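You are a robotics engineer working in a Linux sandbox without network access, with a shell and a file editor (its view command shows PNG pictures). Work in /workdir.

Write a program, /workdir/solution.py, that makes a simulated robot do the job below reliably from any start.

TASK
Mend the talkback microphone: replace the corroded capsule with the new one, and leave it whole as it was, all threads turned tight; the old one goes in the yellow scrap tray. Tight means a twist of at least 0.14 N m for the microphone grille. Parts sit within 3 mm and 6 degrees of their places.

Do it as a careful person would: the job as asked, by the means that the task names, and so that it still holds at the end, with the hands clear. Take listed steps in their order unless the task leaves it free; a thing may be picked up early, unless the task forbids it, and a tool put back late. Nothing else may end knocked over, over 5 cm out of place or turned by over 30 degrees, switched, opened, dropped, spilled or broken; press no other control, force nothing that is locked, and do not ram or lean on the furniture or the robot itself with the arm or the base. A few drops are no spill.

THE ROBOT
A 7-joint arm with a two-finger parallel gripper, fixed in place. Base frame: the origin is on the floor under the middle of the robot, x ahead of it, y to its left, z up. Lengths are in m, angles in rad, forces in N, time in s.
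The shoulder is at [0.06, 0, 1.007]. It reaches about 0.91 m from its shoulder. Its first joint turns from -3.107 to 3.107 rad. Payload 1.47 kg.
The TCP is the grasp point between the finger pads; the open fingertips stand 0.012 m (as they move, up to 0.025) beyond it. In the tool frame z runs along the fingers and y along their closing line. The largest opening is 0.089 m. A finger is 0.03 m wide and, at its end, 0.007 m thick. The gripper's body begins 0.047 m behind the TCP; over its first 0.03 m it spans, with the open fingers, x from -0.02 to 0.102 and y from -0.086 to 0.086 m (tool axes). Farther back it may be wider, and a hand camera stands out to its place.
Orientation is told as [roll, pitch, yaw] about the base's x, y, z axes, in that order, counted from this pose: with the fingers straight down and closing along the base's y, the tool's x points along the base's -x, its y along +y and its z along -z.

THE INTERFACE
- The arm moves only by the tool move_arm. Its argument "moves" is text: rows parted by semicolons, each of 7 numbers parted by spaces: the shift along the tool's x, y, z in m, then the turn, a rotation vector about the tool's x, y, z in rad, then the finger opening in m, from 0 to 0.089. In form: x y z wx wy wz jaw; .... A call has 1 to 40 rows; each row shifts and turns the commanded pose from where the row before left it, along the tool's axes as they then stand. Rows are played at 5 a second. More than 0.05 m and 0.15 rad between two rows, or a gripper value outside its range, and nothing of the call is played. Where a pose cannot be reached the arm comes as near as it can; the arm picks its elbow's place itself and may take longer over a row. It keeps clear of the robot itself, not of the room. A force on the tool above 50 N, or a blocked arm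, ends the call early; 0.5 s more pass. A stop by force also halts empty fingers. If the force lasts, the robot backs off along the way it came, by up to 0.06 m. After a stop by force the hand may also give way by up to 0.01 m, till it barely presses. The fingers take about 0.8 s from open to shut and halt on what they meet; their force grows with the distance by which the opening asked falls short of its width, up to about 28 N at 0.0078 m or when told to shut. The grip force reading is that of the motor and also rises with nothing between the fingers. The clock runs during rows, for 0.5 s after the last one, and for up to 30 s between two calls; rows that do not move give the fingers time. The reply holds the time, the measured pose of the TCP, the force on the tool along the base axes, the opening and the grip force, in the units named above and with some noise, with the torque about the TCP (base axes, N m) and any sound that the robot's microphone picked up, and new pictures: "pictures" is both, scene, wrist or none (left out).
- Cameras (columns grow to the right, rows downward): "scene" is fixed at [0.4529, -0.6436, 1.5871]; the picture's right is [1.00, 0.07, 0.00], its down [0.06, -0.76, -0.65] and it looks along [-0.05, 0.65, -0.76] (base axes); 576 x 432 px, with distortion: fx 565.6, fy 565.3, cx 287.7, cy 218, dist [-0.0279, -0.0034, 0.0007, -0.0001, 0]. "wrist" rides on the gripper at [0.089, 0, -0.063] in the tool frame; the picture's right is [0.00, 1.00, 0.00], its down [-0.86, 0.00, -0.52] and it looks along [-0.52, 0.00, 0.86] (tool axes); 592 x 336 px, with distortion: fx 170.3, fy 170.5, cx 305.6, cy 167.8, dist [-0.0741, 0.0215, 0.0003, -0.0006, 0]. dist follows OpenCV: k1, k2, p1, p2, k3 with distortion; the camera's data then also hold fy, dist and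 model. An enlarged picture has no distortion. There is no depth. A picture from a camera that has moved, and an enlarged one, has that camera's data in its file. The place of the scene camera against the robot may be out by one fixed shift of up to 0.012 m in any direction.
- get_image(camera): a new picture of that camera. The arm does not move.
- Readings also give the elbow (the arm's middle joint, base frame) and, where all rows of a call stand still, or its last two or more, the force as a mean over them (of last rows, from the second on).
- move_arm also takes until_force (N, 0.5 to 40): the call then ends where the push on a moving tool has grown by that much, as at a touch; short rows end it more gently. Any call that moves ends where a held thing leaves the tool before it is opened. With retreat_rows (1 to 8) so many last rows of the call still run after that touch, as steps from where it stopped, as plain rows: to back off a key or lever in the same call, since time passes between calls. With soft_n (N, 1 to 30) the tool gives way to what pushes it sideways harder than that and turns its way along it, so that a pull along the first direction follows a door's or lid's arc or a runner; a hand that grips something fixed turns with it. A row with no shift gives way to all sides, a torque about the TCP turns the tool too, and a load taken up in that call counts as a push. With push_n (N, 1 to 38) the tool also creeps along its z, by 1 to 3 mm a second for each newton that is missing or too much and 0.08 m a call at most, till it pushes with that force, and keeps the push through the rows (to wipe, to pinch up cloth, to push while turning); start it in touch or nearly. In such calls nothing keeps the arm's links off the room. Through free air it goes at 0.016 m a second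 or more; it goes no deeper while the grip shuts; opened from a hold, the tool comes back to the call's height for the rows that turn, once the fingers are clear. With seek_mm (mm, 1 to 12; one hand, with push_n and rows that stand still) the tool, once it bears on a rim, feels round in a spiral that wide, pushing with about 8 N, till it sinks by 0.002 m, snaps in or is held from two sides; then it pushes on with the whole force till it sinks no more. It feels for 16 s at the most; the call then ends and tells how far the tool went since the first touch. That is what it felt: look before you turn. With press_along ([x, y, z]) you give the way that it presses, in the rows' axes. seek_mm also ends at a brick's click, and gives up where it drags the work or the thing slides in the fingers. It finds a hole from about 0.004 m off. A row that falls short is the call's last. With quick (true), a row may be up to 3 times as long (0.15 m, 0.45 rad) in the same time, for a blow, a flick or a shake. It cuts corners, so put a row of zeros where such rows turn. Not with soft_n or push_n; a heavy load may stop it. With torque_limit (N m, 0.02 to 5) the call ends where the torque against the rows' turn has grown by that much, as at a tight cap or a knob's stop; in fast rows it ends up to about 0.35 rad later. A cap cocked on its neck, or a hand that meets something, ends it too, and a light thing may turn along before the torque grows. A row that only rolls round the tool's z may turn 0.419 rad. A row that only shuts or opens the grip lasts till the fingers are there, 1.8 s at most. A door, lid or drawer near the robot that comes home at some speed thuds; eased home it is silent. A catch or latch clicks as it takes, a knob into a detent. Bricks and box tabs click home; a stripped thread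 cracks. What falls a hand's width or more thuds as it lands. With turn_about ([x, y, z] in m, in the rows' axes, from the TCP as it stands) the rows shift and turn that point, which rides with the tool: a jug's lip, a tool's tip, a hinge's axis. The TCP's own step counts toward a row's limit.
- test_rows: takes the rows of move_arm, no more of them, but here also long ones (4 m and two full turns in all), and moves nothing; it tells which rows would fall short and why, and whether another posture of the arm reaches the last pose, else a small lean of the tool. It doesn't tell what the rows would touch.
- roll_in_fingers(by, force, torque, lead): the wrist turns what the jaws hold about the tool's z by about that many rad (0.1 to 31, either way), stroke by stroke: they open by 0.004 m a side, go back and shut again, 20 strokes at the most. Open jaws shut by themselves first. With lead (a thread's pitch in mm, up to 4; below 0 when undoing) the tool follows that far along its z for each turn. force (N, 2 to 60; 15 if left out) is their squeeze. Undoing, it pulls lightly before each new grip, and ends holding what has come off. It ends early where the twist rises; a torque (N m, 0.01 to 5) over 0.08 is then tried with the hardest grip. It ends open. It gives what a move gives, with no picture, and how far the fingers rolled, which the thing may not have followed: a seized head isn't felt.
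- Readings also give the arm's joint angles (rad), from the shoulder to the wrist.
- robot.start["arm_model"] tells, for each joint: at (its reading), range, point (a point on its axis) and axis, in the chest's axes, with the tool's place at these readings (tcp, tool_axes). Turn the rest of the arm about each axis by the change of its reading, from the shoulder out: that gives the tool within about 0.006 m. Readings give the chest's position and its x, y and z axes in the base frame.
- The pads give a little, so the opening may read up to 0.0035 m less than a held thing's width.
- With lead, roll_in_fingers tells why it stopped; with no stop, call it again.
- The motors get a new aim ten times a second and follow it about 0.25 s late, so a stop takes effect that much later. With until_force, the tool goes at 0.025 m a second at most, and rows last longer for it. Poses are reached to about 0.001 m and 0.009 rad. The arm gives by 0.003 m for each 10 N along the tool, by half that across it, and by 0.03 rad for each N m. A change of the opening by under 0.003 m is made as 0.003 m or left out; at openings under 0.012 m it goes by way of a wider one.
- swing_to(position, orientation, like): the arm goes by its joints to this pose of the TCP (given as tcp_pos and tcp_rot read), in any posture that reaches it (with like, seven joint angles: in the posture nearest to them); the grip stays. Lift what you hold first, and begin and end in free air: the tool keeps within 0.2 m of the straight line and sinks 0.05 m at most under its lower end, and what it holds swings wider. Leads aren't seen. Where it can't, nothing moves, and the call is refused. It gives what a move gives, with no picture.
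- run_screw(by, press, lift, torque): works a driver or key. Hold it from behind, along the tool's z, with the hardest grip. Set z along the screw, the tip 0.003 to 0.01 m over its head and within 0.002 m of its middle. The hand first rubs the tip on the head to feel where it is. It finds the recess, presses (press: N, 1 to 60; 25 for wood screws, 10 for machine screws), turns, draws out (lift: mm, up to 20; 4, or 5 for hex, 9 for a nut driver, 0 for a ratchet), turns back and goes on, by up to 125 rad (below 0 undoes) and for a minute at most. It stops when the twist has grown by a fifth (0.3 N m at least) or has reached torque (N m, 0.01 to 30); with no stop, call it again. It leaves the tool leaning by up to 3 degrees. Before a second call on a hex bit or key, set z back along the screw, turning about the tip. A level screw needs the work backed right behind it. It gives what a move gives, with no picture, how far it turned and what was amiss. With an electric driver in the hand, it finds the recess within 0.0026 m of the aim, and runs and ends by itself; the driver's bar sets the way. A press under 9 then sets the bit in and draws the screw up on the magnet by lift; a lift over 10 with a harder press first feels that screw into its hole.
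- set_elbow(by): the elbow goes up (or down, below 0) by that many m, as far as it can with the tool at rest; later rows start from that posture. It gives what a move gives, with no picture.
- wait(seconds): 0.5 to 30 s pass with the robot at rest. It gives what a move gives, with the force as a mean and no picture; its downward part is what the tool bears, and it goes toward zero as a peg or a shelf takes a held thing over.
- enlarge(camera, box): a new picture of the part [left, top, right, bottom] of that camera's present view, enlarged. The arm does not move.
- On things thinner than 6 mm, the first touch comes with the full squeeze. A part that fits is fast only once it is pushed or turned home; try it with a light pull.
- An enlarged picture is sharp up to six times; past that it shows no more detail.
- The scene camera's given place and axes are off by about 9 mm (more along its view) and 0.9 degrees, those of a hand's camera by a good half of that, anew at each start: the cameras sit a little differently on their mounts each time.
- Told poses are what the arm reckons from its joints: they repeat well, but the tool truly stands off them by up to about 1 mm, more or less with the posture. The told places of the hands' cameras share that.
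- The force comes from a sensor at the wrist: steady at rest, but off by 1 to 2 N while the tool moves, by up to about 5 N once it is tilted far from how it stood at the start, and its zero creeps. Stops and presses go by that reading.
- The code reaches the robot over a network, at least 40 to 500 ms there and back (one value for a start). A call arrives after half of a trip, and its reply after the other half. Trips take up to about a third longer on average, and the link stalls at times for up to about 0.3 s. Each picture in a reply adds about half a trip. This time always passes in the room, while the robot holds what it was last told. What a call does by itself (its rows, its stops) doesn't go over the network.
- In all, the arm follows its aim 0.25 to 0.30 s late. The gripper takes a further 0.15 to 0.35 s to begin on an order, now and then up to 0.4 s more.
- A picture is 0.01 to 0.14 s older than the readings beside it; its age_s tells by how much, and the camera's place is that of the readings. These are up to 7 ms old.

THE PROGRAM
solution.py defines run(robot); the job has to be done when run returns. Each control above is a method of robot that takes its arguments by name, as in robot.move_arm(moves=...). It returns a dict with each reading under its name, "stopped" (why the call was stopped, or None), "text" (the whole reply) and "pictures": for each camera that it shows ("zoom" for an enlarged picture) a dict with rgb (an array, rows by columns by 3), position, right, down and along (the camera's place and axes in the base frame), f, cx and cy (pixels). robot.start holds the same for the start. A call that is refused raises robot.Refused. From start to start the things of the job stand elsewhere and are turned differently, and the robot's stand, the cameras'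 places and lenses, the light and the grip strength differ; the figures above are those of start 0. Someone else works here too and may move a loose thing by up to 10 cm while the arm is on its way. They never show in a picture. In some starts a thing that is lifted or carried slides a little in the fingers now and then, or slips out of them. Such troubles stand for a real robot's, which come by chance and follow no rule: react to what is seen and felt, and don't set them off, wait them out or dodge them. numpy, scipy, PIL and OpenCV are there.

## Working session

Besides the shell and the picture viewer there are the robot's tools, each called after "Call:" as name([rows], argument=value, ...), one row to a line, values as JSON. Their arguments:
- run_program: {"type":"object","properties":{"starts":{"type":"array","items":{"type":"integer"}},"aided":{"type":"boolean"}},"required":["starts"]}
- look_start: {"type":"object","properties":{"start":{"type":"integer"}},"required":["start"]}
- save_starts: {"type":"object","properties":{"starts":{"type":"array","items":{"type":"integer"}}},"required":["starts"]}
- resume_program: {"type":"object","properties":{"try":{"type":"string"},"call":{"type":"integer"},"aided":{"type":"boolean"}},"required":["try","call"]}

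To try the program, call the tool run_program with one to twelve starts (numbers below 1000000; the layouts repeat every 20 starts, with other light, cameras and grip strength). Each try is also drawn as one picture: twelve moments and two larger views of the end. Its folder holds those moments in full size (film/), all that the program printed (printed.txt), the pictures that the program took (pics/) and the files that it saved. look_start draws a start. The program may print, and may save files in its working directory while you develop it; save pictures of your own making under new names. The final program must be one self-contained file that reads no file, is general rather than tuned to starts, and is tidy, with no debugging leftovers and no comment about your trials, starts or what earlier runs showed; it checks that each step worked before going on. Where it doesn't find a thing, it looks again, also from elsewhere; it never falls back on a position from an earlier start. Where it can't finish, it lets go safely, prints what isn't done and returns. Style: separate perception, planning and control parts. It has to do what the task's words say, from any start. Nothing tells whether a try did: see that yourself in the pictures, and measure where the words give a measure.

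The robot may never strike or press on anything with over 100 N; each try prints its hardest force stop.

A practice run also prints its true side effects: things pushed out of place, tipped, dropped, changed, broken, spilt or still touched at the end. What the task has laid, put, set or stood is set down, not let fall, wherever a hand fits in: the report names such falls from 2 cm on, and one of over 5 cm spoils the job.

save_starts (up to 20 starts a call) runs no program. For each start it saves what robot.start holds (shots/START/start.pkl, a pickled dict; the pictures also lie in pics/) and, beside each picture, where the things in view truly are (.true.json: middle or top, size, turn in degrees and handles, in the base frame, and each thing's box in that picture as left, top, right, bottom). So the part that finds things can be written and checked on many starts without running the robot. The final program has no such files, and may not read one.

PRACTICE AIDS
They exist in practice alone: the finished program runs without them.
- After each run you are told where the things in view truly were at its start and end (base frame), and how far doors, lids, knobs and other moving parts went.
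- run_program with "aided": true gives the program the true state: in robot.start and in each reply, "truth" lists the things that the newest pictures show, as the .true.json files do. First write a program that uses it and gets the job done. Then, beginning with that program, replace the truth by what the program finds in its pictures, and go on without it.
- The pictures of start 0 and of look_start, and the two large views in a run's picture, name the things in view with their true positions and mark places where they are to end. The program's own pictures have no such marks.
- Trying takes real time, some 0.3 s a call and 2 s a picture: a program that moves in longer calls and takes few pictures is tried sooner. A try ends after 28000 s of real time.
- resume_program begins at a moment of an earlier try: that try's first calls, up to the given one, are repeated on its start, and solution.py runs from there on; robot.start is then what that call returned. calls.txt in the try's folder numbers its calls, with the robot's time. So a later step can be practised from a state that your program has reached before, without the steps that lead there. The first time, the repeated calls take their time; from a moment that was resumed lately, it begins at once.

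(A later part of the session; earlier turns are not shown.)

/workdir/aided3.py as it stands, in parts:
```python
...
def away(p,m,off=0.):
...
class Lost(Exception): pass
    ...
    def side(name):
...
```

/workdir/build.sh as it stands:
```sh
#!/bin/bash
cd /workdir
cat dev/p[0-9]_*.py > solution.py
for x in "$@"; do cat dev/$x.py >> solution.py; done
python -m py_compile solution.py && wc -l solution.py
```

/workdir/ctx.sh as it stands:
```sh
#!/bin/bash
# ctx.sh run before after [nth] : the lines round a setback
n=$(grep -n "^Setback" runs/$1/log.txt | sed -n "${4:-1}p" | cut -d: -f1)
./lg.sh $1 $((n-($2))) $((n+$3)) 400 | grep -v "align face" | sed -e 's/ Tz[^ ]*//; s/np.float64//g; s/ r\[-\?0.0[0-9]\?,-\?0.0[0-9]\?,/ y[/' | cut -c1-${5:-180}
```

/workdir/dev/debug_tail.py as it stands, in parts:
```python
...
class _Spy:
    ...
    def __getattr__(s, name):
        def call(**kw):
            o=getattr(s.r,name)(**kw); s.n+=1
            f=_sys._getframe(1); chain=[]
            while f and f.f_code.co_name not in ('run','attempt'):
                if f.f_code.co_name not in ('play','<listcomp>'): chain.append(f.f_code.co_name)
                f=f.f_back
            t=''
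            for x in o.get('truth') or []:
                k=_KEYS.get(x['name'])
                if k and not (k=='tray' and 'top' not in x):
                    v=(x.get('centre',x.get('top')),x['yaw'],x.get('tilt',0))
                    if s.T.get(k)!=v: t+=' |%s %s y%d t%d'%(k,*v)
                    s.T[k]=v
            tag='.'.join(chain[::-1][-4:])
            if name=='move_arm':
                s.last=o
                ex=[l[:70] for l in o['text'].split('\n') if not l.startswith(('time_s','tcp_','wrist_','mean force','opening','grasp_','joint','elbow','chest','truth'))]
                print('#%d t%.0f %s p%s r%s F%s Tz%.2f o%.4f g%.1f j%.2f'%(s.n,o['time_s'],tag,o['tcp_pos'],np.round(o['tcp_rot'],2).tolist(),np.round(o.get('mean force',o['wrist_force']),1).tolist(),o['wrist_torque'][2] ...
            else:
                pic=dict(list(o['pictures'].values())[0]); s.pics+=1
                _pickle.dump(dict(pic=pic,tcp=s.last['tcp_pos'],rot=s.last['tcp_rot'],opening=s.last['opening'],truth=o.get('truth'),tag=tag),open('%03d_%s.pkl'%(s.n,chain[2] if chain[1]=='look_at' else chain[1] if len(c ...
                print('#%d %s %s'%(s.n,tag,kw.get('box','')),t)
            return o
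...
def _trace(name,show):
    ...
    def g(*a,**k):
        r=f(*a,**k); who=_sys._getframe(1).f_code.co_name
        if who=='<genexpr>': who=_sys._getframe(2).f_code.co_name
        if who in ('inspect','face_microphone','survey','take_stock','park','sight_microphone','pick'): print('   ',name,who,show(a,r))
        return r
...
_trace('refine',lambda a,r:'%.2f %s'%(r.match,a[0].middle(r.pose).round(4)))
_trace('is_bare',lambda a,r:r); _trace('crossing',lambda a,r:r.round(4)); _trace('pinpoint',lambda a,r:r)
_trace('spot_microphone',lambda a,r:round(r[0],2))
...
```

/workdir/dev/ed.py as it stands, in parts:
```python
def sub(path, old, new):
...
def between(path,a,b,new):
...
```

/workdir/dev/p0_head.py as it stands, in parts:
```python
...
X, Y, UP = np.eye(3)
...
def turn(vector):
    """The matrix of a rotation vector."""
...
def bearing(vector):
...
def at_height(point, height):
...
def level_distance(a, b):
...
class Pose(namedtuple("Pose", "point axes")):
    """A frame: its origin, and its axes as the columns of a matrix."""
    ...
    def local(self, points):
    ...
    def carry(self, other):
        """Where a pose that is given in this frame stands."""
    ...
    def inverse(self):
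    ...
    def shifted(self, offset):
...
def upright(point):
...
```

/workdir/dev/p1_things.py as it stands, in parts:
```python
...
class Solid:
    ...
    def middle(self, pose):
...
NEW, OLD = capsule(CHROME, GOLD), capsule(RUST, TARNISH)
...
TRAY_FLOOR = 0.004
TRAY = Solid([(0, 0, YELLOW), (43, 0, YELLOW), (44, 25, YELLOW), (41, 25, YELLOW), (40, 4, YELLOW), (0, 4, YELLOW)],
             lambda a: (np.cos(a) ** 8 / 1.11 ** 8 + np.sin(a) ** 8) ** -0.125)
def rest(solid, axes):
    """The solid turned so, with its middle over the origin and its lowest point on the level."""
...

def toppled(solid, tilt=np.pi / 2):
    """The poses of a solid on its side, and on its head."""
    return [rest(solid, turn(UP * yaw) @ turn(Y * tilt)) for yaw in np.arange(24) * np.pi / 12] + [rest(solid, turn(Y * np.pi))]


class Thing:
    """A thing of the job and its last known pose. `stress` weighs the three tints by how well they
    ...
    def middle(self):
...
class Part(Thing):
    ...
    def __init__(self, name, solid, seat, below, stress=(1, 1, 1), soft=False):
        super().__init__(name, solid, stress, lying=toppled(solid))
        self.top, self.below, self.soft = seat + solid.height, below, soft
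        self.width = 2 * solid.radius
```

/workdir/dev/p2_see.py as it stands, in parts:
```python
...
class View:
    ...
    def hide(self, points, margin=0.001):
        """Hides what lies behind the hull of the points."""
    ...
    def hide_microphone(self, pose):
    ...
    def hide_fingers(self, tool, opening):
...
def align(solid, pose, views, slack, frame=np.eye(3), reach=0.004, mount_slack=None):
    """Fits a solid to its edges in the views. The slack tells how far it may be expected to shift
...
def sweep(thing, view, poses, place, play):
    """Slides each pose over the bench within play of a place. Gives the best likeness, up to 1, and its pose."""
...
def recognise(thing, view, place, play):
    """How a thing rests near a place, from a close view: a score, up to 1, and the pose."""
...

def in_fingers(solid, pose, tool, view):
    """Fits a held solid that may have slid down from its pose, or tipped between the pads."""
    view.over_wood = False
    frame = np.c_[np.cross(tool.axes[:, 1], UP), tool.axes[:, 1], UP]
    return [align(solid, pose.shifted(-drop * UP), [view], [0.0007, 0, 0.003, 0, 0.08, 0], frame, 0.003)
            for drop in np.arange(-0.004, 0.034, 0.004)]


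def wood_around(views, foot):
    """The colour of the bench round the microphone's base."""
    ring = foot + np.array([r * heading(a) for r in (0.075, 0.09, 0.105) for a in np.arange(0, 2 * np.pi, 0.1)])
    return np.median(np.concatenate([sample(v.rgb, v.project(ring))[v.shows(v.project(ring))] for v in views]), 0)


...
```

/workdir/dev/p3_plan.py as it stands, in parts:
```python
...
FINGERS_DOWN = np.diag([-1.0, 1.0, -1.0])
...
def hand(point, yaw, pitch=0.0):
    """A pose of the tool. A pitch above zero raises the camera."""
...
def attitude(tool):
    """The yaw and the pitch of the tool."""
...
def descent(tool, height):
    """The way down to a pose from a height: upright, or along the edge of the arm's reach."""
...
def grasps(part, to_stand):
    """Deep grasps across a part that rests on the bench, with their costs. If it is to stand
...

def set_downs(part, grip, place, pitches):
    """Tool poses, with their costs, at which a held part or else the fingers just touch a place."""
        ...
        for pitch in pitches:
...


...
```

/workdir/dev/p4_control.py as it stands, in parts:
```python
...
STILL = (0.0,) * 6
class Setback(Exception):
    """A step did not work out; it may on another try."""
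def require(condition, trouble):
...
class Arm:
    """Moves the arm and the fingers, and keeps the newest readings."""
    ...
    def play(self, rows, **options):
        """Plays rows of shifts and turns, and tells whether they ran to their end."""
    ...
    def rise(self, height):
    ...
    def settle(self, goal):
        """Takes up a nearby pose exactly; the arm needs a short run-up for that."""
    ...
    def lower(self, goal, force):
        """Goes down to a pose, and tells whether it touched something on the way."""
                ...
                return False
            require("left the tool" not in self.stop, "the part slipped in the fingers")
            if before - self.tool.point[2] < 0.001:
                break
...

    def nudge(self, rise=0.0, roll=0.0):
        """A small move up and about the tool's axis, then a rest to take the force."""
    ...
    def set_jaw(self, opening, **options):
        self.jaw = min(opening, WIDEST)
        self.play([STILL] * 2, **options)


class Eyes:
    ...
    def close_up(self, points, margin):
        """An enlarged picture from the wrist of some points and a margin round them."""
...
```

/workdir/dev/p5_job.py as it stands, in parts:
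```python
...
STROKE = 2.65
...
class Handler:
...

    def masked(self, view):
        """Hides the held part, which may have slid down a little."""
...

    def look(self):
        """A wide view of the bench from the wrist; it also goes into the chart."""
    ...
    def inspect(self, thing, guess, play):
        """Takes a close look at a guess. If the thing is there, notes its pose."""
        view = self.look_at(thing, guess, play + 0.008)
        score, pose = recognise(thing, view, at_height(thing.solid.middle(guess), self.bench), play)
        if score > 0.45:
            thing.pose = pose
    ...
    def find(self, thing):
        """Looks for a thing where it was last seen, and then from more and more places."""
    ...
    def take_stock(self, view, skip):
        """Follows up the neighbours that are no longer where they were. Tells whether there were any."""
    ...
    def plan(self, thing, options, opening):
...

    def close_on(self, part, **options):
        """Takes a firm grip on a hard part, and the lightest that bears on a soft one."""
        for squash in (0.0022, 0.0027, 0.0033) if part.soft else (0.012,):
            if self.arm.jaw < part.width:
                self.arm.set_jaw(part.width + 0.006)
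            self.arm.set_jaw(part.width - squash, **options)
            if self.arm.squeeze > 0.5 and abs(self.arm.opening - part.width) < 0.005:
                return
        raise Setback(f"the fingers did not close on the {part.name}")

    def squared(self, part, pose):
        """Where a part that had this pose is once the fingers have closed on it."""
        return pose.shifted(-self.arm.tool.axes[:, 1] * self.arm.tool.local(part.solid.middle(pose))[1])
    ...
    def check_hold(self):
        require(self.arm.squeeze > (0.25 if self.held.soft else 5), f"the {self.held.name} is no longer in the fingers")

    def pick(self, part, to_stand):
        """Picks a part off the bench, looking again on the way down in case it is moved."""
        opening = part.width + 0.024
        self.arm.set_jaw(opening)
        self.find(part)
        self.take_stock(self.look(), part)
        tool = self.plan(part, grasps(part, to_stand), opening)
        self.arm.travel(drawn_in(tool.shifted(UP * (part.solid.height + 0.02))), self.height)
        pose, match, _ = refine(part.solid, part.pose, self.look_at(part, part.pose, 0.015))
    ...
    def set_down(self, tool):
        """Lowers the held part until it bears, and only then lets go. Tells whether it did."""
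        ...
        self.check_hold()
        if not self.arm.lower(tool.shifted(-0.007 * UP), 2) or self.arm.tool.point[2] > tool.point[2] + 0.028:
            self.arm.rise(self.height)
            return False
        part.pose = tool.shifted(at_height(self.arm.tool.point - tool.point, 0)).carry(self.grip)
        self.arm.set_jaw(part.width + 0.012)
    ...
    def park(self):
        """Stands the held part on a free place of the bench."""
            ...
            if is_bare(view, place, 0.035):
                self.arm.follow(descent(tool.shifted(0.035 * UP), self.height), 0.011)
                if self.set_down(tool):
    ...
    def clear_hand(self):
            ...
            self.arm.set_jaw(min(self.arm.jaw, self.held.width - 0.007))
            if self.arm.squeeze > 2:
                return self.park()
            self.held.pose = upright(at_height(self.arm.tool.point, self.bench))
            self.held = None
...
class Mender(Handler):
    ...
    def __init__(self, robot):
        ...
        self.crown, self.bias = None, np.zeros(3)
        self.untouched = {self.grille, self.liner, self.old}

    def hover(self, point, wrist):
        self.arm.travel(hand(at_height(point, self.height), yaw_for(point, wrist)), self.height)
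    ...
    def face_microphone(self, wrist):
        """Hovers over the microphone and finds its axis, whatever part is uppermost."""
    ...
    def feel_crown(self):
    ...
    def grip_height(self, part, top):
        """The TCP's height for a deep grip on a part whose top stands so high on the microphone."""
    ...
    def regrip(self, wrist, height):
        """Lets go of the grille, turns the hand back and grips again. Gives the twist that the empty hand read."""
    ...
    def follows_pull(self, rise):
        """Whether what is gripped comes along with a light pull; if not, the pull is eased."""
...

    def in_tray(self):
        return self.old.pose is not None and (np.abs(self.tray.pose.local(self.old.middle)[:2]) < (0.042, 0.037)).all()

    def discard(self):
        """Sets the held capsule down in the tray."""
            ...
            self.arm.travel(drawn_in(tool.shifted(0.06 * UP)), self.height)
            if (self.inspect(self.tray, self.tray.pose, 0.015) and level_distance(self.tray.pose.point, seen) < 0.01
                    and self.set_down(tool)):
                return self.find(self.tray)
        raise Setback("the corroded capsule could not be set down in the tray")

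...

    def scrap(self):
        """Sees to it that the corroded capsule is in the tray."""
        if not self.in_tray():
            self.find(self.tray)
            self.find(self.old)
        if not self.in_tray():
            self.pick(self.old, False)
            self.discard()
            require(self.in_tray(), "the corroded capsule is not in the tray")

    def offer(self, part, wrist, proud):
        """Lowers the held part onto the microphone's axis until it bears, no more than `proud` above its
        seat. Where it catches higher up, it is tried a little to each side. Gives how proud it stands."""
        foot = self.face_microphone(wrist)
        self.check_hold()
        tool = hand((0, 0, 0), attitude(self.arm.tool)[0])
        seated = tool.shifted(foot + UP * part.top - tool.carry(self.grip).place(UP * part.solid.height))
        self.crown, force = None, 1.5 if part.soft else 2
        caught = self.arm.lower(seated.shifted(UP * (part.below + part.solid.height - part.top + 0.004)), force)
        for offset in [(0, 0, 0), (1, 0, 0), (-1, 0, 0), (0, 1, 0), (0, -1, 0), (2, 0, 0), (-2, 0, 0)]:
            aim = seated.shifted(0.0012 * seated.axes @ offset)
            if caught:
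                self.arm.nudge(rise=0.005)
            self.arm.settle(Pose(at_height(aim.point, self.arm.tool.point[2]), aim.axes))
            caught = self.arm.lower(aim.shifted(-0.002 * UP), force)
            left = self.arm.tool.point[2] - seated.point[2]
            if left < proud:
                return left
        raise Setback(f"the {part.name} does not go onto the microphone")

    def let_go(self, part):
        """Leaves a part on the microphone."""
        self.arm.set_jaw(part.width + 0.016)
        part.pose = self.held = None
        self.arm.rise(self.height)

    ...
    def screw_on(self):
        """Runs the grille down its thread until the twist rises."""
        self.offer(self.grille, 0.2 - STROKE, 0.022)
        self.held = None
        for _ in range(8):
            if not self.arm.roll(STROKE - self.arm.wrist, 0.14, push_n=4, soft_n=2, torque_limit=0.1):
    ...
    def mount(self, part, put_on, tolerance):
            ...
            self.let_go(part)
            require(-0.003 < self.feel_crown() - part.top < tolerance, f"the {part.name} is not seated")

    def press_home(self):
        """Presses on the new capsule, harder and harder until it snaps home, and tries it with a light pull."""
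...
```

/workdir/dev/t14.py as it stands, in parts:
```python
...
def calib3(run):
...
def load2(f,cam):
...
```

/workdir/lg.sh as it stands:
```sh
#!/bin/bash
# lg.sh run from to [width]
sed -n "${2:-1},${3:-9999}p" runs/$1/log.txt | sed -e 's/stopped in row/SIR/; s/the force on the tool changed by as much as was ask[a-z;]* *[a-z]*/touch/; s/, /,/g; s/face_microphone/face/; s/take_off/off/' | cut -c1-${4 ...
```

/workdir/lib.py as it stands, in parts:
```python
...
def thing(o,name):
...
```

View /workdir/tmp/a.png

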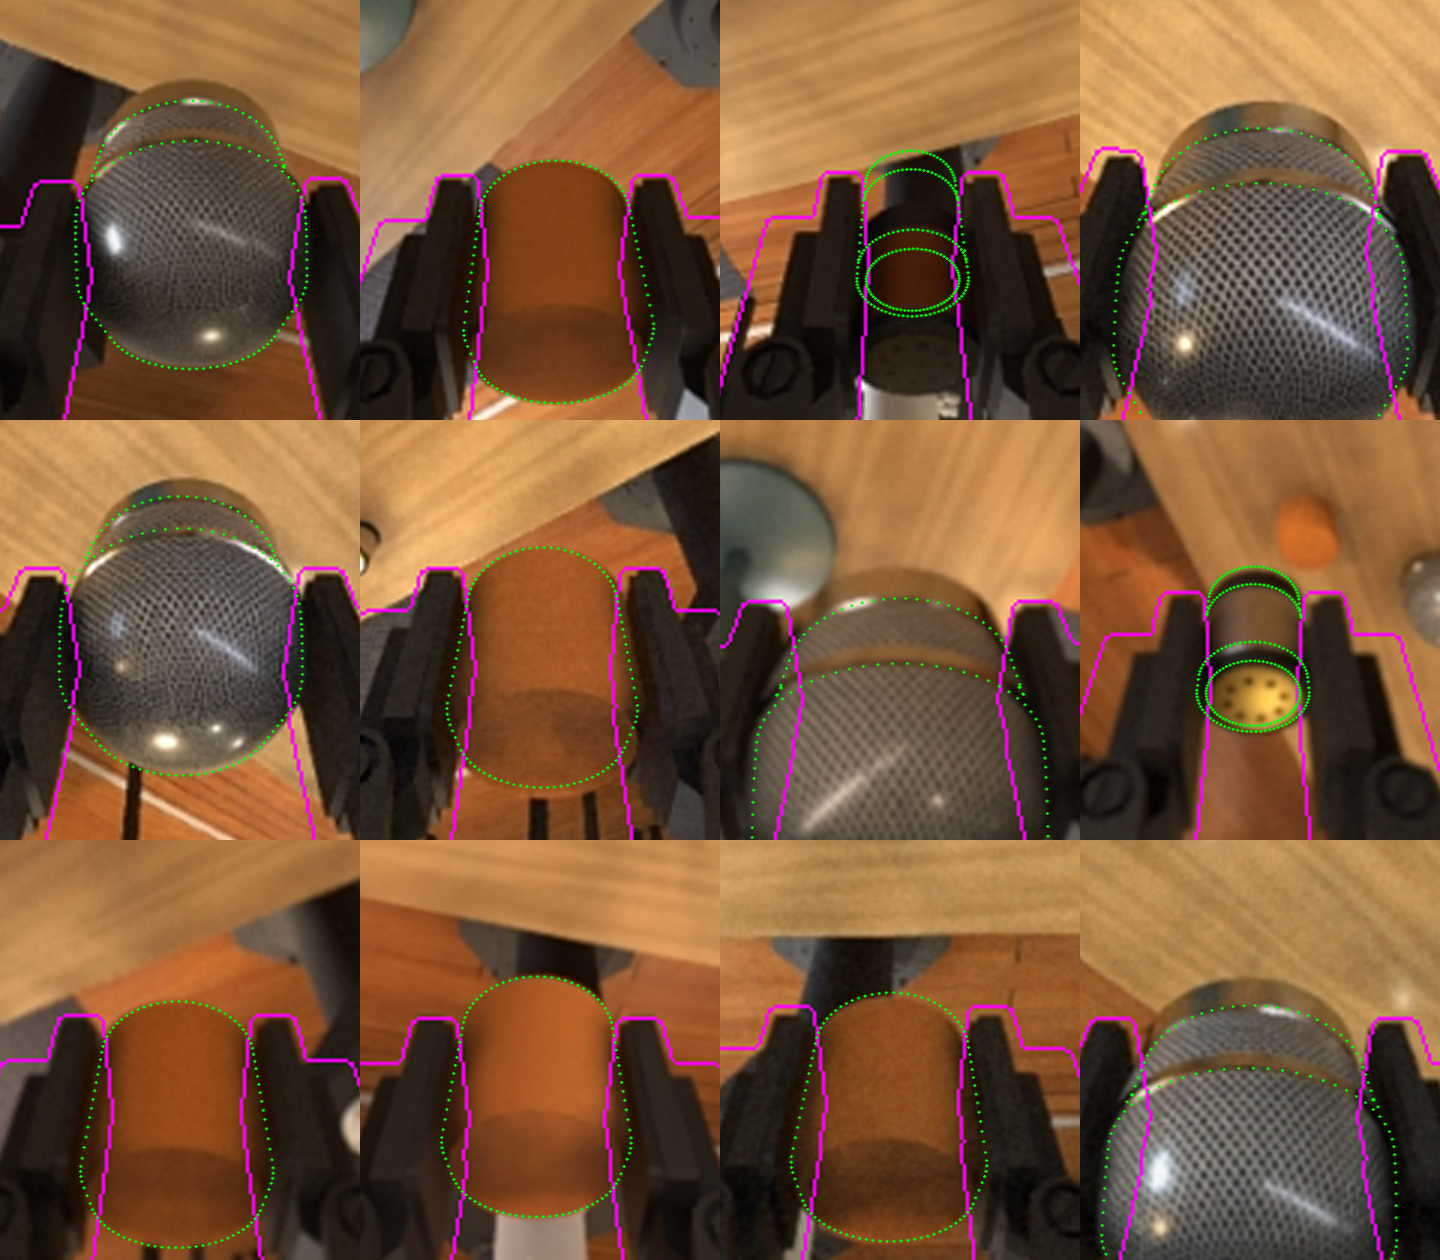

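```bash
cd /workdir && ./lg.sh 023_start308 143 166 150 | grep -v "align face" | sed -e 's/ Tz[^ ]*//; s/np.float64//g; s/ r\[-\?0.0[0-9]\?,-\?0.0[0-9]\?,/ y[/'; ./lg.sh 023_start308 203 212 150; python3 tmp/show.py a 023_start308:111 023_start305:103 023_start308:164 023_start308:133
```

```text
#97 t193 remove_capsule.off.seize.set_jaw p[0.5597,-0.3252,1.0688] y[1.37] F[0.1,-0.0,0.3] o0.0439 g0.0 j1.51  
#98 t195 face.hover.travel.follow p[0.5605,-0.327,1.0689] y[2.56] F[0.0,-0.4,0.2] o0.0439 g0.0 j0.38  
#99 off.seize.face.close_up [272,125,344,212] 
#100 t199 remove_capsule.off.seize.lower p[0.5594,-0.3248,1.0012] y[2.56] F[0.3,0.4,0.3] o0.0439 g0.0 j0.44  
#101 t201 off.seize.close_on.set_jaw p[0.5593,-0.3248,1.0012] y[2.56] F[0.2,0.1,0.2] o0.0248 g27.8 j0.44  
#102 t202 remove_capsule.off.unplug.nudge p[0.5593,-0.3249,1.0012] y[2.56] F[0.8,0.3,-4.2] o0.0248 g27.5 j0.44  
#103 t203 remove_capsule.off.unplug.nudge p[0.5593,-0.3249,1.0012] y[2.56] F[0.3,1.0,-10.2] o0.0248 g27.8 j0.44  
#104 t205 remove_capsule.off.unplug.nudge p[0.5594,-0.3246,1.0076] y[2.56] F[0.1,0.2,0.0] o0.0248 g27.5 j0.43 ['heard: pop'] 
#105 t206 remove_capsule.off.unplug.nudge p[0.5594,-0.3246,1.0074] y[2.56] F[0.2,0.2,-0.1] o0.0248 g27.7 j0.43  
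#106 t208 off.hold.rise.follow p[0.5593,-0.3251,1.069] y[2.56] F[0.2,0.1,-0.7] o0.0248 g28.8 j0.38  
#107 t210 find.visit.travel.follow p[0.6657,-0.1982,1.0683] y[2.22] F[0.0,-0.3,-0.1] o0.0248 g27.5 j0.87  
#108 visit.inspect.look_at.close_up [244,67,351,168] 
    recognise inspect scrap tray 0.87 [ 0.6869 -0.2047  0.8611] lean 0.00 yaw 0.00
    plan ('corroded capsule',array([ 0.6835,-0.2022, 0.8826]),array([2.53,0.35]),'gap 0.010')
#109 t212 remove_capsule.discard.travel.follow p[0.6836,-0.202,1.0688] r[0.0,0.34,2.52] F[0.1,0.4,-0.2] o0.0248 g27.8 j0.77  
#110 t216 remove_capsule.discard.travel.follow p[0.6846,-0.2018,0.9428] r[0.0,0.36,2.52] F[0.0,0.2,0.0] o0.0248 g27.6 j0.92  
#111 discard.inspect.look_at.close_up [237,124,384,257] 
    recognise inspect scrap tray 0.61 [ 0.7001 -0.214   0.8611] lean 0.00 yaw 0.00
#112 t218 visit.travel.rise.follow p[0.6845,-0.2018,1.0692] r[0.0,0.36,2.52] F[-0.1,0.1,-0.3] o0.0248 g28.0 j0.78  
#134 t258 clear_hand.park.follow p[0.3293,-0.5155,0.9117] r[0.0,-0.0,2.06] F[0.2,0.4,-0.1] Tz0.00 o0.0248 g27.3 j0.48  
#135 t261 clear_hand.park.set_down.lower p[0.3295,-0.5156,0.8748] r[0.0,-0.0,2.06] F[0.0,0.4,0.8] Tz0.02 o0.0248 g28.1 j0.51 ['SIR 12: touch'] 
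#136 t262 clear_hand.park.set_down.lower p[0.3296,-0.5156,0.8748] r[0.0,-0.0,2.06] F[0.0,0.1,0.8] Tz0.00 o0.0248 g28.0 j0.51 ['SIR 2: touch'] 
#137 t263 clear_hand.park.set_down.set_jaw p[0.3295,-0.5156,0.8748] r[0.0,-0.0,2.05] F[0.2,0.1,0.2] Tz0.01 o0.0363 g0.1 j0.52  
#138 t266 park.set_down.rise.follow p[0.3298,-0.5152,1.069] r[0.0,-0.0,2.05] F[0.5,0.1,-0.1] Tz0.01 o0.0363 g0.0 j0.39  
#139 t267 remove_capsule.is_on.feel_crown.set_jaw p[0.3294,-0.5158,1.0685] r[0.0,-0.0,2.05] F[0.2,-0.0,0.1] Tz0.01 o0.0604 g0.0 j0.38  
#140 t270 face.hover.travel.follow p[0.5593,-0.3248,1.0693] r[-0.0,-0.0,2.18] F[0.4,0.4,0.0] Tz0.01 o0.0604 g0.1 j0.74  
#141 is_on.feel_crown.face.close_up [272,122,345,210] 
    align face h175 m0.24 n152 [ 0.5599 -0.3253  0.8486] lean 0.00
    align face h164 m0.45 n165 [ 0.56   -0.3257  0.8486] lean 0.00
```

View /workdir/tmp/a.png

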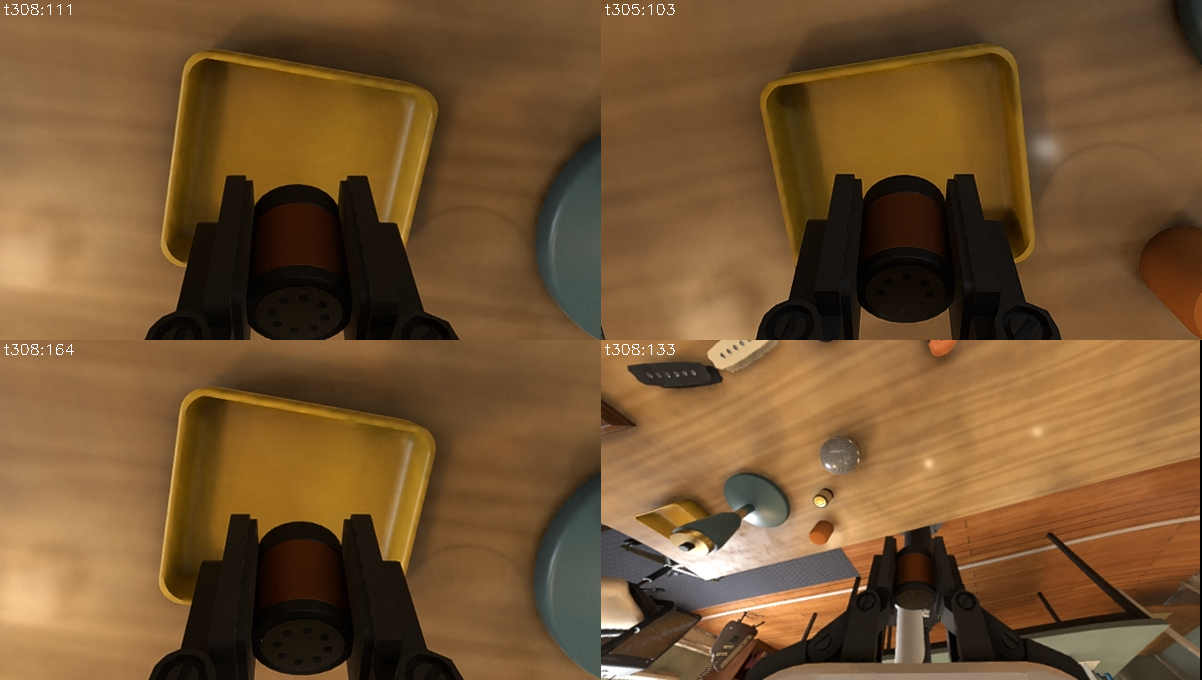

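```bash
cd /workdir/dev && cat > t15.py <<'E'
from t14 import *
import re
T={304:(0.615,-0.205,-135),305:(0.721,-0.028,-135),306:(0.58,-0.099,-135),307:(0.686,-0.134,-135),308:(0.686,-0.205,-135),309:(0.686,-0.063,-135),310:(0.651,-0.17,-135),311:(0.615,-0.134,-135),312:(0.401,-0.231,-154),313:(0.615,-0.205,-135),314:(0.721,-0.099,-135)}
tray=Thing("scrap tray", TRAY, (0.5, 1, 1),[Pose(np.zeros(3), turn(UP * yaw)) for yaw in np.arange(12) * np.pi / 12])
def ref(s,p,v): return align(s,p,[v],[0.004,0.004,0,0,0,0.2])
for k,(x,y,yaw) in T.items():
    run='/workdir/runs/023_start%d'%k; cam=calib3(run); L=open(run+'/log.txt').read().split('\n'); out=[]; pose=None
    for i,l in enumerate(L):
        if 'recognise inspect scrap tray' in l and len(out)<3:
            n=int([m for m in L[:i] if m.startswith('#')][-1].split()[0][1:]); v=load2(glob.glob(run+'/%03d_*.pkl'%n)[0],cam); v.hide_fingers(v.tool,v.opening); v.hide_microphone(cam.mic)
            if v.opening<0.03:
                h=v.tool.place(Pose(np.array([0,0,0.027]),FINGERS_DOWN).place(OLD.hull)); v.hide([h,h-0.004*UP],0.002)
            place=np.array([x,y,cam.mic.point[2]])
            if 'discard.inspect' not in v.tag:
                sc,p=sweep(tray,v,tray.standing,place,0.025); f=ref(TRAY,p,v); pose=f.pose; t='hi s%.2f'%sc
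            else:
                f=ref(TRAY,pose,v); t='LOW far %.2f %.2f'%(ref(TRAY,pose.shifted(0.02*X),v).match,ref(TRAY,pose.shifted(-0.02*Y),v).match)
            out.append('%s m%.2f d%s y%.0f'%(t,f.match,((f.pose.point-place)[:2]*1000).round(),np.degrees(bearing(f.pose.axes[:,0]))%180-yaw%180))
    print(k,' | '.join(out))
E
python3 t15.py
```

```text
304 hi s0.92 m0.50 d[ 4. -1.] y-1 | LOW far 0.00 0.01 m0.50 d[3. 0.] y-1 | hi s0.83 m0.43 d[ 1. -2.] y-1
305 hi s0.90 m0.83 d[ 2. -0.] y0 | LOW far 0.00 0.05 m0.83 d[ 1. -1.] y0 | hi s0.91 m0.60 d[ 2. -0.] y0
306 hi s0.90 m0.51 d[2. 2.] y0 | LOW far 0.01 0.01 m0.32 d[3. 3.] y-1 | hi s0.84 m0.50 d[3. 2.] y0
307 hi s0.89 m0.65 d[-0. -1.] y-0 | LOW far 0.21 0.00 m0.83 d[ 1. -1.] y0 | hi s0.88 m0.38 d[2. 4.] y90
308 hi s0.87 m0.65 d[ 0. -1.] y-0 | LOW far 0.19 0.00 m0.62 d[ 0. -1.] y-0 | hi s0.87 m0.35 d[2. 4.] y90
309 hi s0.93 m0.56 d[1. 0.] y-0 | LOW far 0.02 0.10 m0.62 d[ 1. -0.] y0 | hi s0.87 m0.73 d[ 2. -1.] y-0
310 hi s0.92 m0.60 d[-2. -3.] y1 | LOW far 0.00 0.00 m0.88 d[-2. -5.] y0 | hi s0.92 m0.58 d[-3. -3.] y0
311 hi s0.88 m0.35 d[3. 2.] y-0 | LOW far 0.00 0.05 m0.66 d[4. 3.] y0 | hi s0.87 m0.35 d[3. 2.] y-0
312 hi s0.94 m0.57 d[ 0. -1.] y0 | LOW far 0.11 0.03 m0.53 d[ 1. -0.] y0 | hi s0.86 m0.61 d[ 2. -4.] y0
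313 hi s0.91 m0.56 d[-1. -1.] y0 | LOW far 0.05 0.04 m0.38 d[-1. -0.] y1 | hi s0.83 m0.50 d[ 0. -1.] y0
314 hi s0.92 m0.79 d[ 3. -1.] y0 | LOW far 0.09 0.01 m0.30 d[ 4. -1.] y-2 | hi s0.85 m0.66 d[ 4. -1.] y0
```

```bash
cd /workdir && ./ctx.sh 023_start315 -32 48 1 200 | cut -c1-200; ls runs/023_start315/1[12]*.pkl | xargs -n1 basename | tr '\n' ' '; python3 tmp/show.py a 023_start315:110 023_start315:122
```

```text
#120 scrap.find.look.wide  
#121 scrap.find.scene  
    guesses ('corroded capsule',[(0.68,[0.235,-0.676],(1.6)),(0.61,[0.807,-0.218],(1.6)),(0.52,[0.678,-0.348],(0.0)),(0.5,[0.599,-0.4],(1.6)),(0.5,[0.68,-0.342],(3.1)),(0.5,[0.331,-0.576],(1.6))])
#122 t266 find.visit.travel.follow p[0.2266,-0.6139,1.0699] y[2.43] F[0.5,0.5,0.7] o0.0000 g22.1 j-0.65  
#123 visit.inspect.look_at.close_up [292,68,358,133] 
    recognise inspect corroded capsule 0.20 [ 0.2558 -0.677   0.8615] lean 1.57 yaw 0.78
#124 t273 find.visit.travel.follow p[0.6714,-0.1747,1.069] y[-1.32] F[0.3,0.3,0.2] o0.0000 g21.8 j-2.02  
#125 visit.inspect.look_at.close_up [339,134,395,190] 
    recognise inspect corroded capsule 0.38 [ 0.7983 -0.2173  0.8615] lean 1.57 yaw -2.34
#126 t275 scrap.find.travel.follow p[0.6224,-0.022,1.0693] y[-1.58] F[0.4,0.5,-0.3] o0.0000 g21.9 j-1.52  
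#127 scrap.find.look.wide  
    guesses ('corroded capsule',[(0.54,[0.329,-0.601],(1.6)),(0.46,[0.616,-0.091],(3.1)),(0.4,[0.666,-0.15],(0.0)),(0.39,[0.564,-0.154],(0.0)),(0.28,[0.116,-0.387],(1.6)),(0.28,[0.758,-0.036],(1.6))])
#128 t286 find.visit.travel.follow p[0.3097,-0.588,1.0662] y[2.57] F[0.3,0.3,-0.5] o0.0000 g22.5 j-0.65  
#129 t286 find.visit.travel.follow p[0.3073,-0.5864,1.0694] y[2.58] F[0.1,0.3,-0.1] o0.0000 g22.7 j-0.65  
#130 visit.inspect.look_at.close_up [280,85,344,151] 
    recognise inspect corroded capsule 0.18 [ 0.2987 -0.6019  0.8615] lean 1.57 yaw 2.58
#131 t292 find.visit.travel.follow p[0.6171,-0.0926,1.069] y[-0.91] F[0.3,0.4,0.3] o0.0000 g22.5 j-2.32  
110_inspect.pkl 112_inspect.pkl 114_look.pkl 116_inspect.pkl 118_inspect.pkl 120_look.pkl 121_find.pkl 123_inspect.pkl 125_inspect.pkl 127_look.pkl Traceback (most recent call last):
  File "/workdir/tmp/show.py", line 5, in <module>
    f=glob.glob('/workdir/runs/%s/%03d_*.pkl'%(run,int(n)))[0]
      ~~~~~~~~~~~~~~~~~~~~~~~~~~~~~~~~~~~~~~~~~~~~~~~~~~~~~^^^
IndexError: list index out of range
```

View /workdir/tmp/a.png

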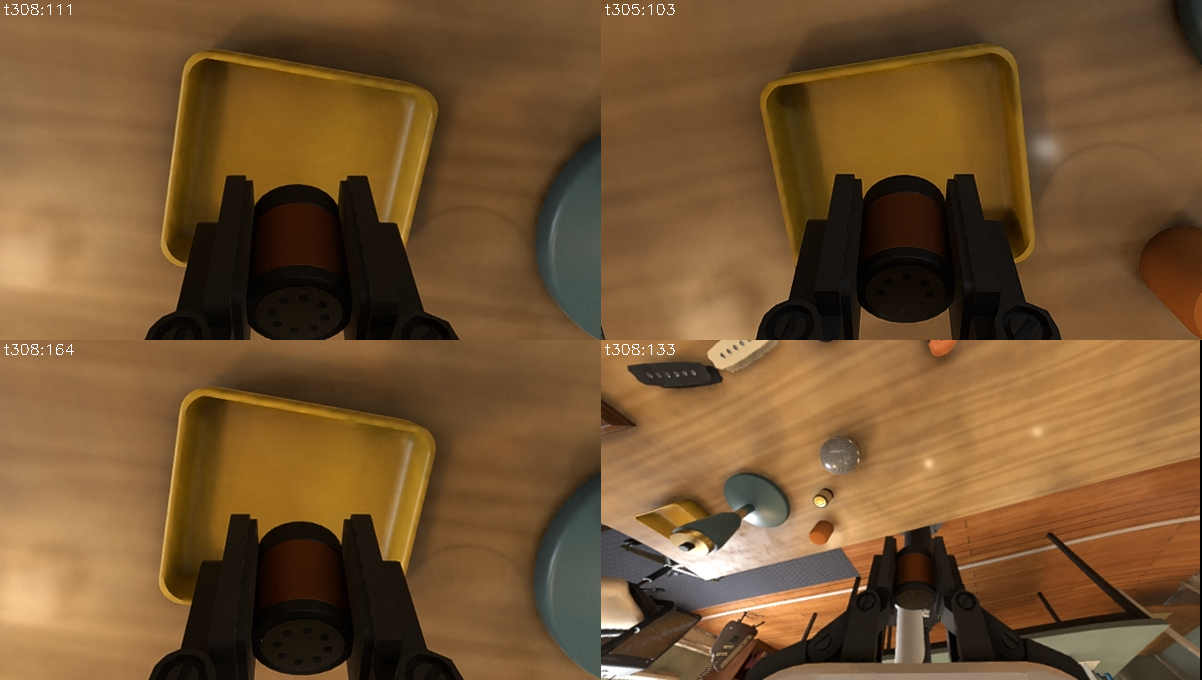

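```bash
cd /workdir && ./ctx.sh 023_start315 -49 54 1 200 | cut -c1-200; python3 tmp/show.py a 023_start315:110 023_start315:114 023_start315:132 023_start315:127
```

```text
#132 visit.inspect.look_at.close_up [278,95,335,156] 
    recognise inspect corroded capsule 0.69 [ 0.6201 -0.1085  0.8615] lean 1.57 yaw -0.96
Done: put the corroded capsule in the scrap tray.
#133 t295 mount.fetch.pick.set_jaw p[0.6172,-0.092,1.0676] y[-0.91] F[0.3,0.4,0.0] o0.0477 g0.0 j-2.32  
#134 t298 find.visit.travel.follow p[0.3885,-0.2256,1.07] y[-1.94] F[0.7,0.3,0.1] o0.0477 g0.1 j-1.85  
#135 visit.inspect.look_at.close_up [279,98,335,158] 
```

View /workdir/tmp/a.png

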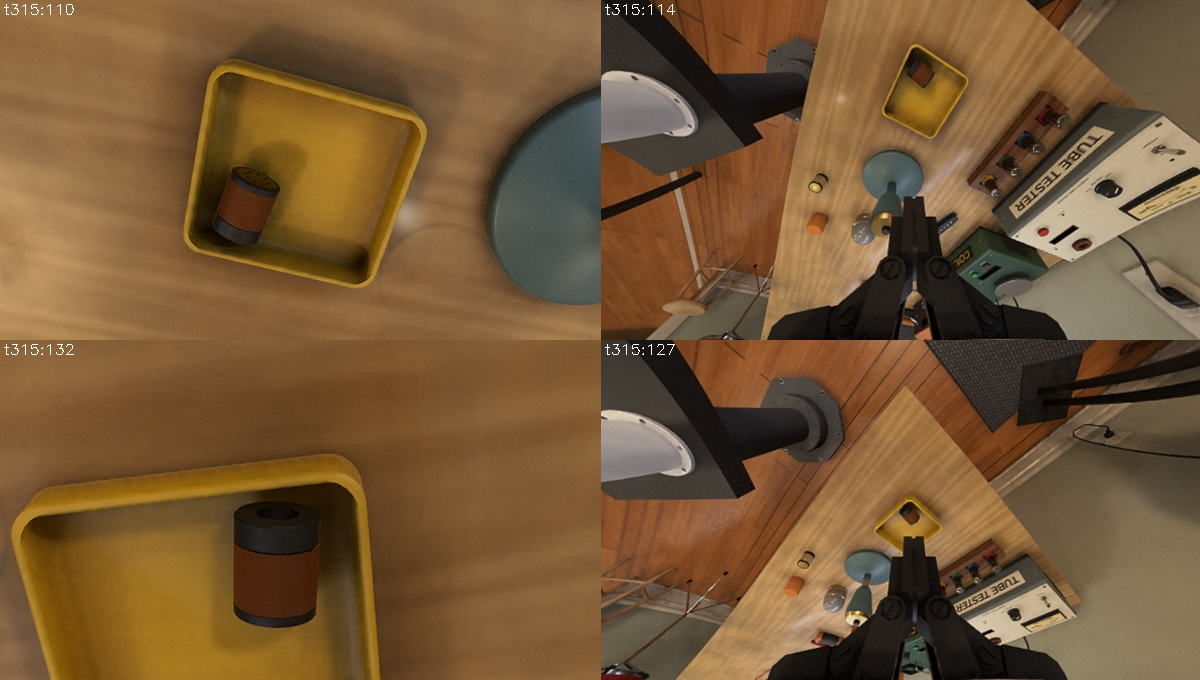

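```bash
cd /workdir/dev && python3 - <<'E'
from ed import *
# perception
between('s','def in_fingers(','def wood_around(','''def in_fingers(solid, pose, tool, view):
    """Fits a held solid that may have slid down from its pose, or tipped between the pads."""
    view.over_wood = False
    frame = np.c_[np.cross(tool.axes[:, 1], UP), tool.axes[:, 1], UP]
    return max((align(solid, pose.shifted(-drop * UP), [view], [0.0007, 0, 0.003, 0, 0.08, 0], frame, 0.003)
                for drop in np.arange(-0.003, 0.034, 0.003)), key=lambda fit: fit.match)


''')
sub('t','''def toppled(solid, tilt=np.pi / 2):
    """The poses of a solid on its side, and on its head."""
    return [rest(solid, turn(UP * yaw) @ turn(Y * tilt)) for yaw in np.arange(24) * np.pi / 12] + [rest(solid, turn(Y * np.pi))]
''','''def toppled(solid):
    """The poses of a solid on its side, and on its head."""
    sideways = [turn(UP * yaw) @ turn(Y * np.pi / 2) for yaw in np.arange(24) * np.pi / 12]
    return [rest(solid, axes) for axes in sideways + [turn(Y * np.pi)]]
''')
sub('t','''        self.width = 2 * solid.radius
''','''        self.width = 2 * solid.radius

''')
# control
sub('c','''            require("left the tool" not in self.stop, "the part slipped in the fingers")
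''','')
sub('c','''        self.play([STILL] * 2, **options)
''','''        if not self.play([STILL] * 2, **options):
            self.play([STILL] * 8, **options)
''')
# job
between('j','    def close_on(','    def squared(','''    def close_on(self, part, **options):
        """Takes a firm grip; a soft part is only squashed a little."""
        self.arm.set_jaw(part.width - (0.007 if part.soft else 0.012), **options)
        require(self.is_gripping() and self.arm.opening < part.width + 0.003, f"the fingers did not close on the {part.name}")

    def is_gripping(self):
        """Whether the fingers bear on something; a low reading is checked by a second one."""
        if self.arm.squeeze < 1:
            self.arm.nudge()
        return self.arm.squeeze >= 1

''')
sub('j','''        require(self.arm.squeeze > (0.25 if self.held.soft else 5), f"the {self.held.name} is no longer in the fingers")
''','''        require(self.is_gripping(), f"the {self.held.name} is no longer in the fingers")

    def check_grip(self):
        """Looks at the held part, which is to hang upright, and notes how far it has slid."""
        self.check_hold()
        part, tool = self.held, self.arm.tool
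        pose = tool.carry(self.grip)
        hull = pose.place(part.solid.hull)
        fit = in_fingers(part.solid, pose, tool, self.eyes.close_up(np.r_[hull, hull - 0.033 * UP], 0.004))
        slide = (part.solid.middle(fit.pose) - part.solid.middle(pose))[2]
        if fit.match > 0.45 and fit.pose.lean > 0.15:
            self.grip = tool.inverse().carry(fit.pose)
            raise Setback(f"the {part.name} has tipped in the fingers")
        if fit.match > 0.45 and abs(slide) > 0.003:
            self.grip = tool.inverse().carry(pose.shifted(slide * UP))
''')
sub('j','''self.arm.tool.point[2] > tool.point[2] + 0.028:
            self.arm.rise(self.height)
            return False
''','''self.arm.tool.point[2] > tool.point[2] + 0.034:
            self.arm.rise(self.height)
            return False
        self.check_hold()
''')
sub('j','descent(tool.shifted(0.035 * UP), self.height)','descent(tool.shifted(0.04 * UP), self.height)')
sub('j','''            if self.arm.squeeze > 2:
                return self.park()
''','''            if self.is_gripping():
                return self.park()
''')
between('j','    def offer(','    def let_go(','''    def offer(self, part, wrist, proud):
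        """Lowers the held part onto the microphone's axis until it bears, no more than `proud` above its
        seat. Where it catches higher up, it is tried a little to each side. Gives how proud it stands."""
        foot = self.face_microphone(wrist)
        self.check_grip()
        tool = hand((0, 0, 0), attitude(self.arm.tool)[0])
        seated = tool.shifted(foot + UP * part.top - tool.carry(self.grip).place(UP * part.solid.height))
        self.crown, force = None, 1.5 if part.soft else 2
        caught = self.arm.lower(seated.shifted(UP * (part.below + part.solid.height - part.top + 0.004)), force)
        self.check_hold()
        for offset in [(0, 0, 0), (1, 0, 0), (-1, 0, 0), (0, 1, 0), (0, -1, 0), (2, 0, 0), (-2, 0, 0)]:
            if caught and not self.follows_pull(0.005):
                return 0.0
            aim = seated.shifted(0.0012 * seated.axes @ offset)
            self.arm.settle(Pose(at_height(aim.point, self.arm.tool.point[2]), aim.axes))
            if part.soft:
                self.arm.set_jaw(part.width - 0.0027)
            caught = self.arm.lower(aim.shifted(-0.002 * UP), force)
            left = self.arm.tool.point[2] - seated.point[2]
            if left < proud:
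                return left
        require(not self.follows_pull(0.005), f"the {part.name} does not go onto the microphone")
        return 0.0

''')
sub('j','''        self.offer(self.grille, 0.2 - STROKE, 0.022)
        self.held = None
''','''        left = self.offer(self.grille, 0.2 - STROKE, 0.022)
        self.check_hold()
        self.held = None
        height = self.grip_height(self.grille, self.grille.top + left)
        if self.arm.tool.point[2] > height + 0.003:
            self.regrip(-STROKE, height)
''')
E
grep -n "def offer" -A26 p5_job.py | tail -5; sed -n '/^class Part/,$p' p1_things.py | cat -A | tail -4; head -3 p2_see.py
```

```text
477-        return 0.0
478-
479-    def let_go(self, part):
480-        """Leaves a part on the microphone."""
481-        self.arm.set_jaw(part.width + 0.016)
        super().__init__(name, solid, stress, lying=toppled(solid))$
        self.top, self.below, self.soft = seat + solid.height, below, soft$
        self.width = 2 * solid.radius$
$

# ---------------------------------------------------------------------------------------------
# Perception
```

```bash
cd /workdir/dev && python3 - <<'E'
from ed import *
sub('p','''def set_downs(''','''def off_walls(tool, tray):
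    """A grasp in the tray, shifted toward its middle as far as the pads and a narrow opening allow."""
    limit = np.array([0.01, 0.003, 0])
    return tool.shifted(at_height(tool.axes @ np.clip(tool.local(at_height(tray, tool.point[2])), -limit, limit), 0))


def set_downs(''')
sub('j','''    def masked(self, view):''','''    def in_tray(self, part, pose):
        return (isinstance(part, Part) and pose is not None and self.tray.pose is not None
                and (np.abs(self.tray.pose.local(part.solid.middle(pose))[:2]) < (0.042, 0.037)).all())

    def masked(self, view):''')
sub('j','''        score, pose = recognise(thing, view, at_height(thing.solid.middle(guess), self.bench), play)
''','''        level = self.bench + TRAY_FLOOR * self.in_tray(thing, guess)
        score, pose = recognise(thing, view, at_height(thing.solid.middle(guess), level), play)
''')
sub('j','''        opening = part.width + 0.024
        self.arm.set_jaw(opening)
        self.find(part)
        self.take_stock(self.look(), part)
        tool = self.plan(part, grasps(part, to_stand), opening)
''','''        self.arm.set_jaw(part.width + 0.024)
        self.find(part)
        self.take_stock(self.look(), part)
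        options = grasps(part, to_stand)
        if self.in_tray(part, part.pose):
            self.arm.set_jaw(part.width + 0.011)
            options = ((cost, off_walls(tool, self.tray.pose.point)) for cost, tool in options)
        tool = self.plan(part, options, self.arm.jaw)
''')
between('j','    def in_tray(self):','    def discard(','')
sub('j','''            if (self.inspect(self.tray, self.tray.pose, 0.015) and level_distance(self.tray.pose.point, seen) < 0.01
                    and self.set_down(tool)):
                return self.find(self.tray)
''','''            if (self.inspect(self.tray, self.tray.pose, 0.03) and level_distance(self.tray.pose.point, seen) < 0.025
                    and self.set_down(tool)):
                self.discarded = True
                return self.find(self.tray)
''')
between('j','    def scrap(','    def offer(','''    def scrap(self):
        """Sees to it that the corroded capsule has been set down in the tray, also if it got away."""
        if self.discarded and self.in_tray(self.old, self.old.pose):
            return
        self.find(self.tray)
        if not self.inspect(self.old, upright(self.tray.pose.point), 0.035):
            self.find(self.old)
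        if not (self.discarded and self.in_tray(self.old, self.old.pose)):
            self.discarded = False
            self.pick(self.old, False)
            self.discard()
            require(self.in_tray(self.old, self.old.pose), "the corroded capsule is not in the tray")

''')
sub('j','''        self.untouched = {self.grille, self.liner, self.old}
''','''        self.untouched = {self.grille, self.liner, self.old}
        self.discarded = False
''')
sub('j','''            require(-0.003 < self.feel_crown() - part.top < tolerance, f"the {part.name} is not seated")
''','''            require(-0.003 < self.feel_crown() - part.top < tolerance, f"the {part.name} is not seated")
        part.pose = None
''')
sub('j','''        part.pose = self.held = None
''','''        part.pose = self.held = None
''')
s=open('debug_tail.py').read()
s=s.replace("'sight_microphone','pick')","'sight_microphone','pick','check_grip')")
s=s.replace("_trace('is_bare'","_trace('in_fingers',lambda a,r:'m%.2f n%d slide %.1f lean %.2f mid %s'%(r.match,r.edges,1000*(a[0].middle(a[1])-a[0].middle(r.pose))[2],r.pose.lean,a[0].middle(r.pose).round(4)))\n_trace('is_bare'")
open('debug_tail.py','w').write(s)
inj=s.replace("            o=getattr(s.r,name)(**kw); s.n+=1\n","            kw=_inject(s,name,kw)\n            o=getattr(s.r,name)(**kw); s.n+=1\n")
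inj+='''
import os as _os
_PLAN={}
exec(open('/dev/null').read())
PLANS
_START=int(_os.getcwd().split('start')[-1]) if 'start' in _os.getcwd() else -1
_TODO=list(_PLAN.get(_START,[]))
def _inject(spy,name,kw):
    """practice only: lets a part go in mid-carry, without the program's knowing"""
    if name!='move_arm' or not _TODO: return kw
    f=_sys._getframe(2); chain=[]; me=None
    while f:
        chain.append(f.f_code.co_name)
        if isinstance(f.f_locals.get('self'),Handler): me=f.f_locals['self']
        f=f.f_back
    part,where,share=_TODO[0]
    if me is None or me.held is not getattr(me,part) or not all(w in chain for w in where.split()) or 'follow' not in chain: return kw
    _TODO.pop(0)
    rows=[r.split() for r in kw['moves'].split(';')]; k=int(share*(len(rows)-1))
    print('INJECT',part,where,k,len(rows))
    for r in rows[k:k+4]: r[6]='%.4f'%(me.held.width+0.006)
    rows+= [['0']*6+['%.4f'%me.arm.jaw]]*5
    return dict(kw,moves='; '.join(' '.join(r) for r in rows[:40]))
'''
open('inject_template.py','w').write(inj)
E
cat > mkinj.sh <<'E'
#!/bin/bash
# mkinj.sh 'python dict'
cd /workdir/dev; python3 - "$1" <<'P'
import sys
s=open('inject_template.py').read().replace("exec(open('/dev/null').read())\n","").replace('PLANS','_PLAN='+sys.argv[1])
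open('inject.py','w').write(s)
P
cd ..; ./build.sh inject; python3 -c "import solution"
E
chmod +x mkinj.sh; cd /workdir; cat runs/028_start313/printed.txt | head -2; ls runs/028_start313; cat > dev/exp2.py <<'E'


def run(robot):
    import os; print(os.getcwd(), [k for k in robot.start if k not in ('pictures',)])
    arm = Arm(robot); arm.jaw = 0.0346
    def peek(tag):
        o = robot.enlarge(camera="wrist", box=[255,130,355,280])
        T={x['name']:x for x in o['truth']}
        f=T.get('foam liner')
        print(tag, arm.tool.point.round(4), 'o%.4f g%.1f Fz%.1f'%(arm.opening,arm.squeeze,arm.lift), f and (f['centre'],f['yaw'],f.get('tilt')), (arm.stop or '')[:50], arm.sounds)
    arm.set_jaw(0.0298); peek('firm'); arm.set_jaw(0.0341); peek('eased')
    for i in range(5):
        arm.play([(0,0,0.003,0,0,0)]+[STILL]*2); peek('down')
E
./build.sh exp2
```

```text
firm [ 0.485  -0.3337  1.0354] o0.0308 g1.8 Fz-0.0 ([0.485, -0.333, 1.028], -135.0, 0)  
down [ 0.4851 -0.3337  1.0324] o0.0308 g2.5 Fz-0.2 ([0.485, -0.333, 1.025], -135.0, 0)  
calls.txt
film
film.png
pics
printed.txt
solution.py
1582 solution.py
```

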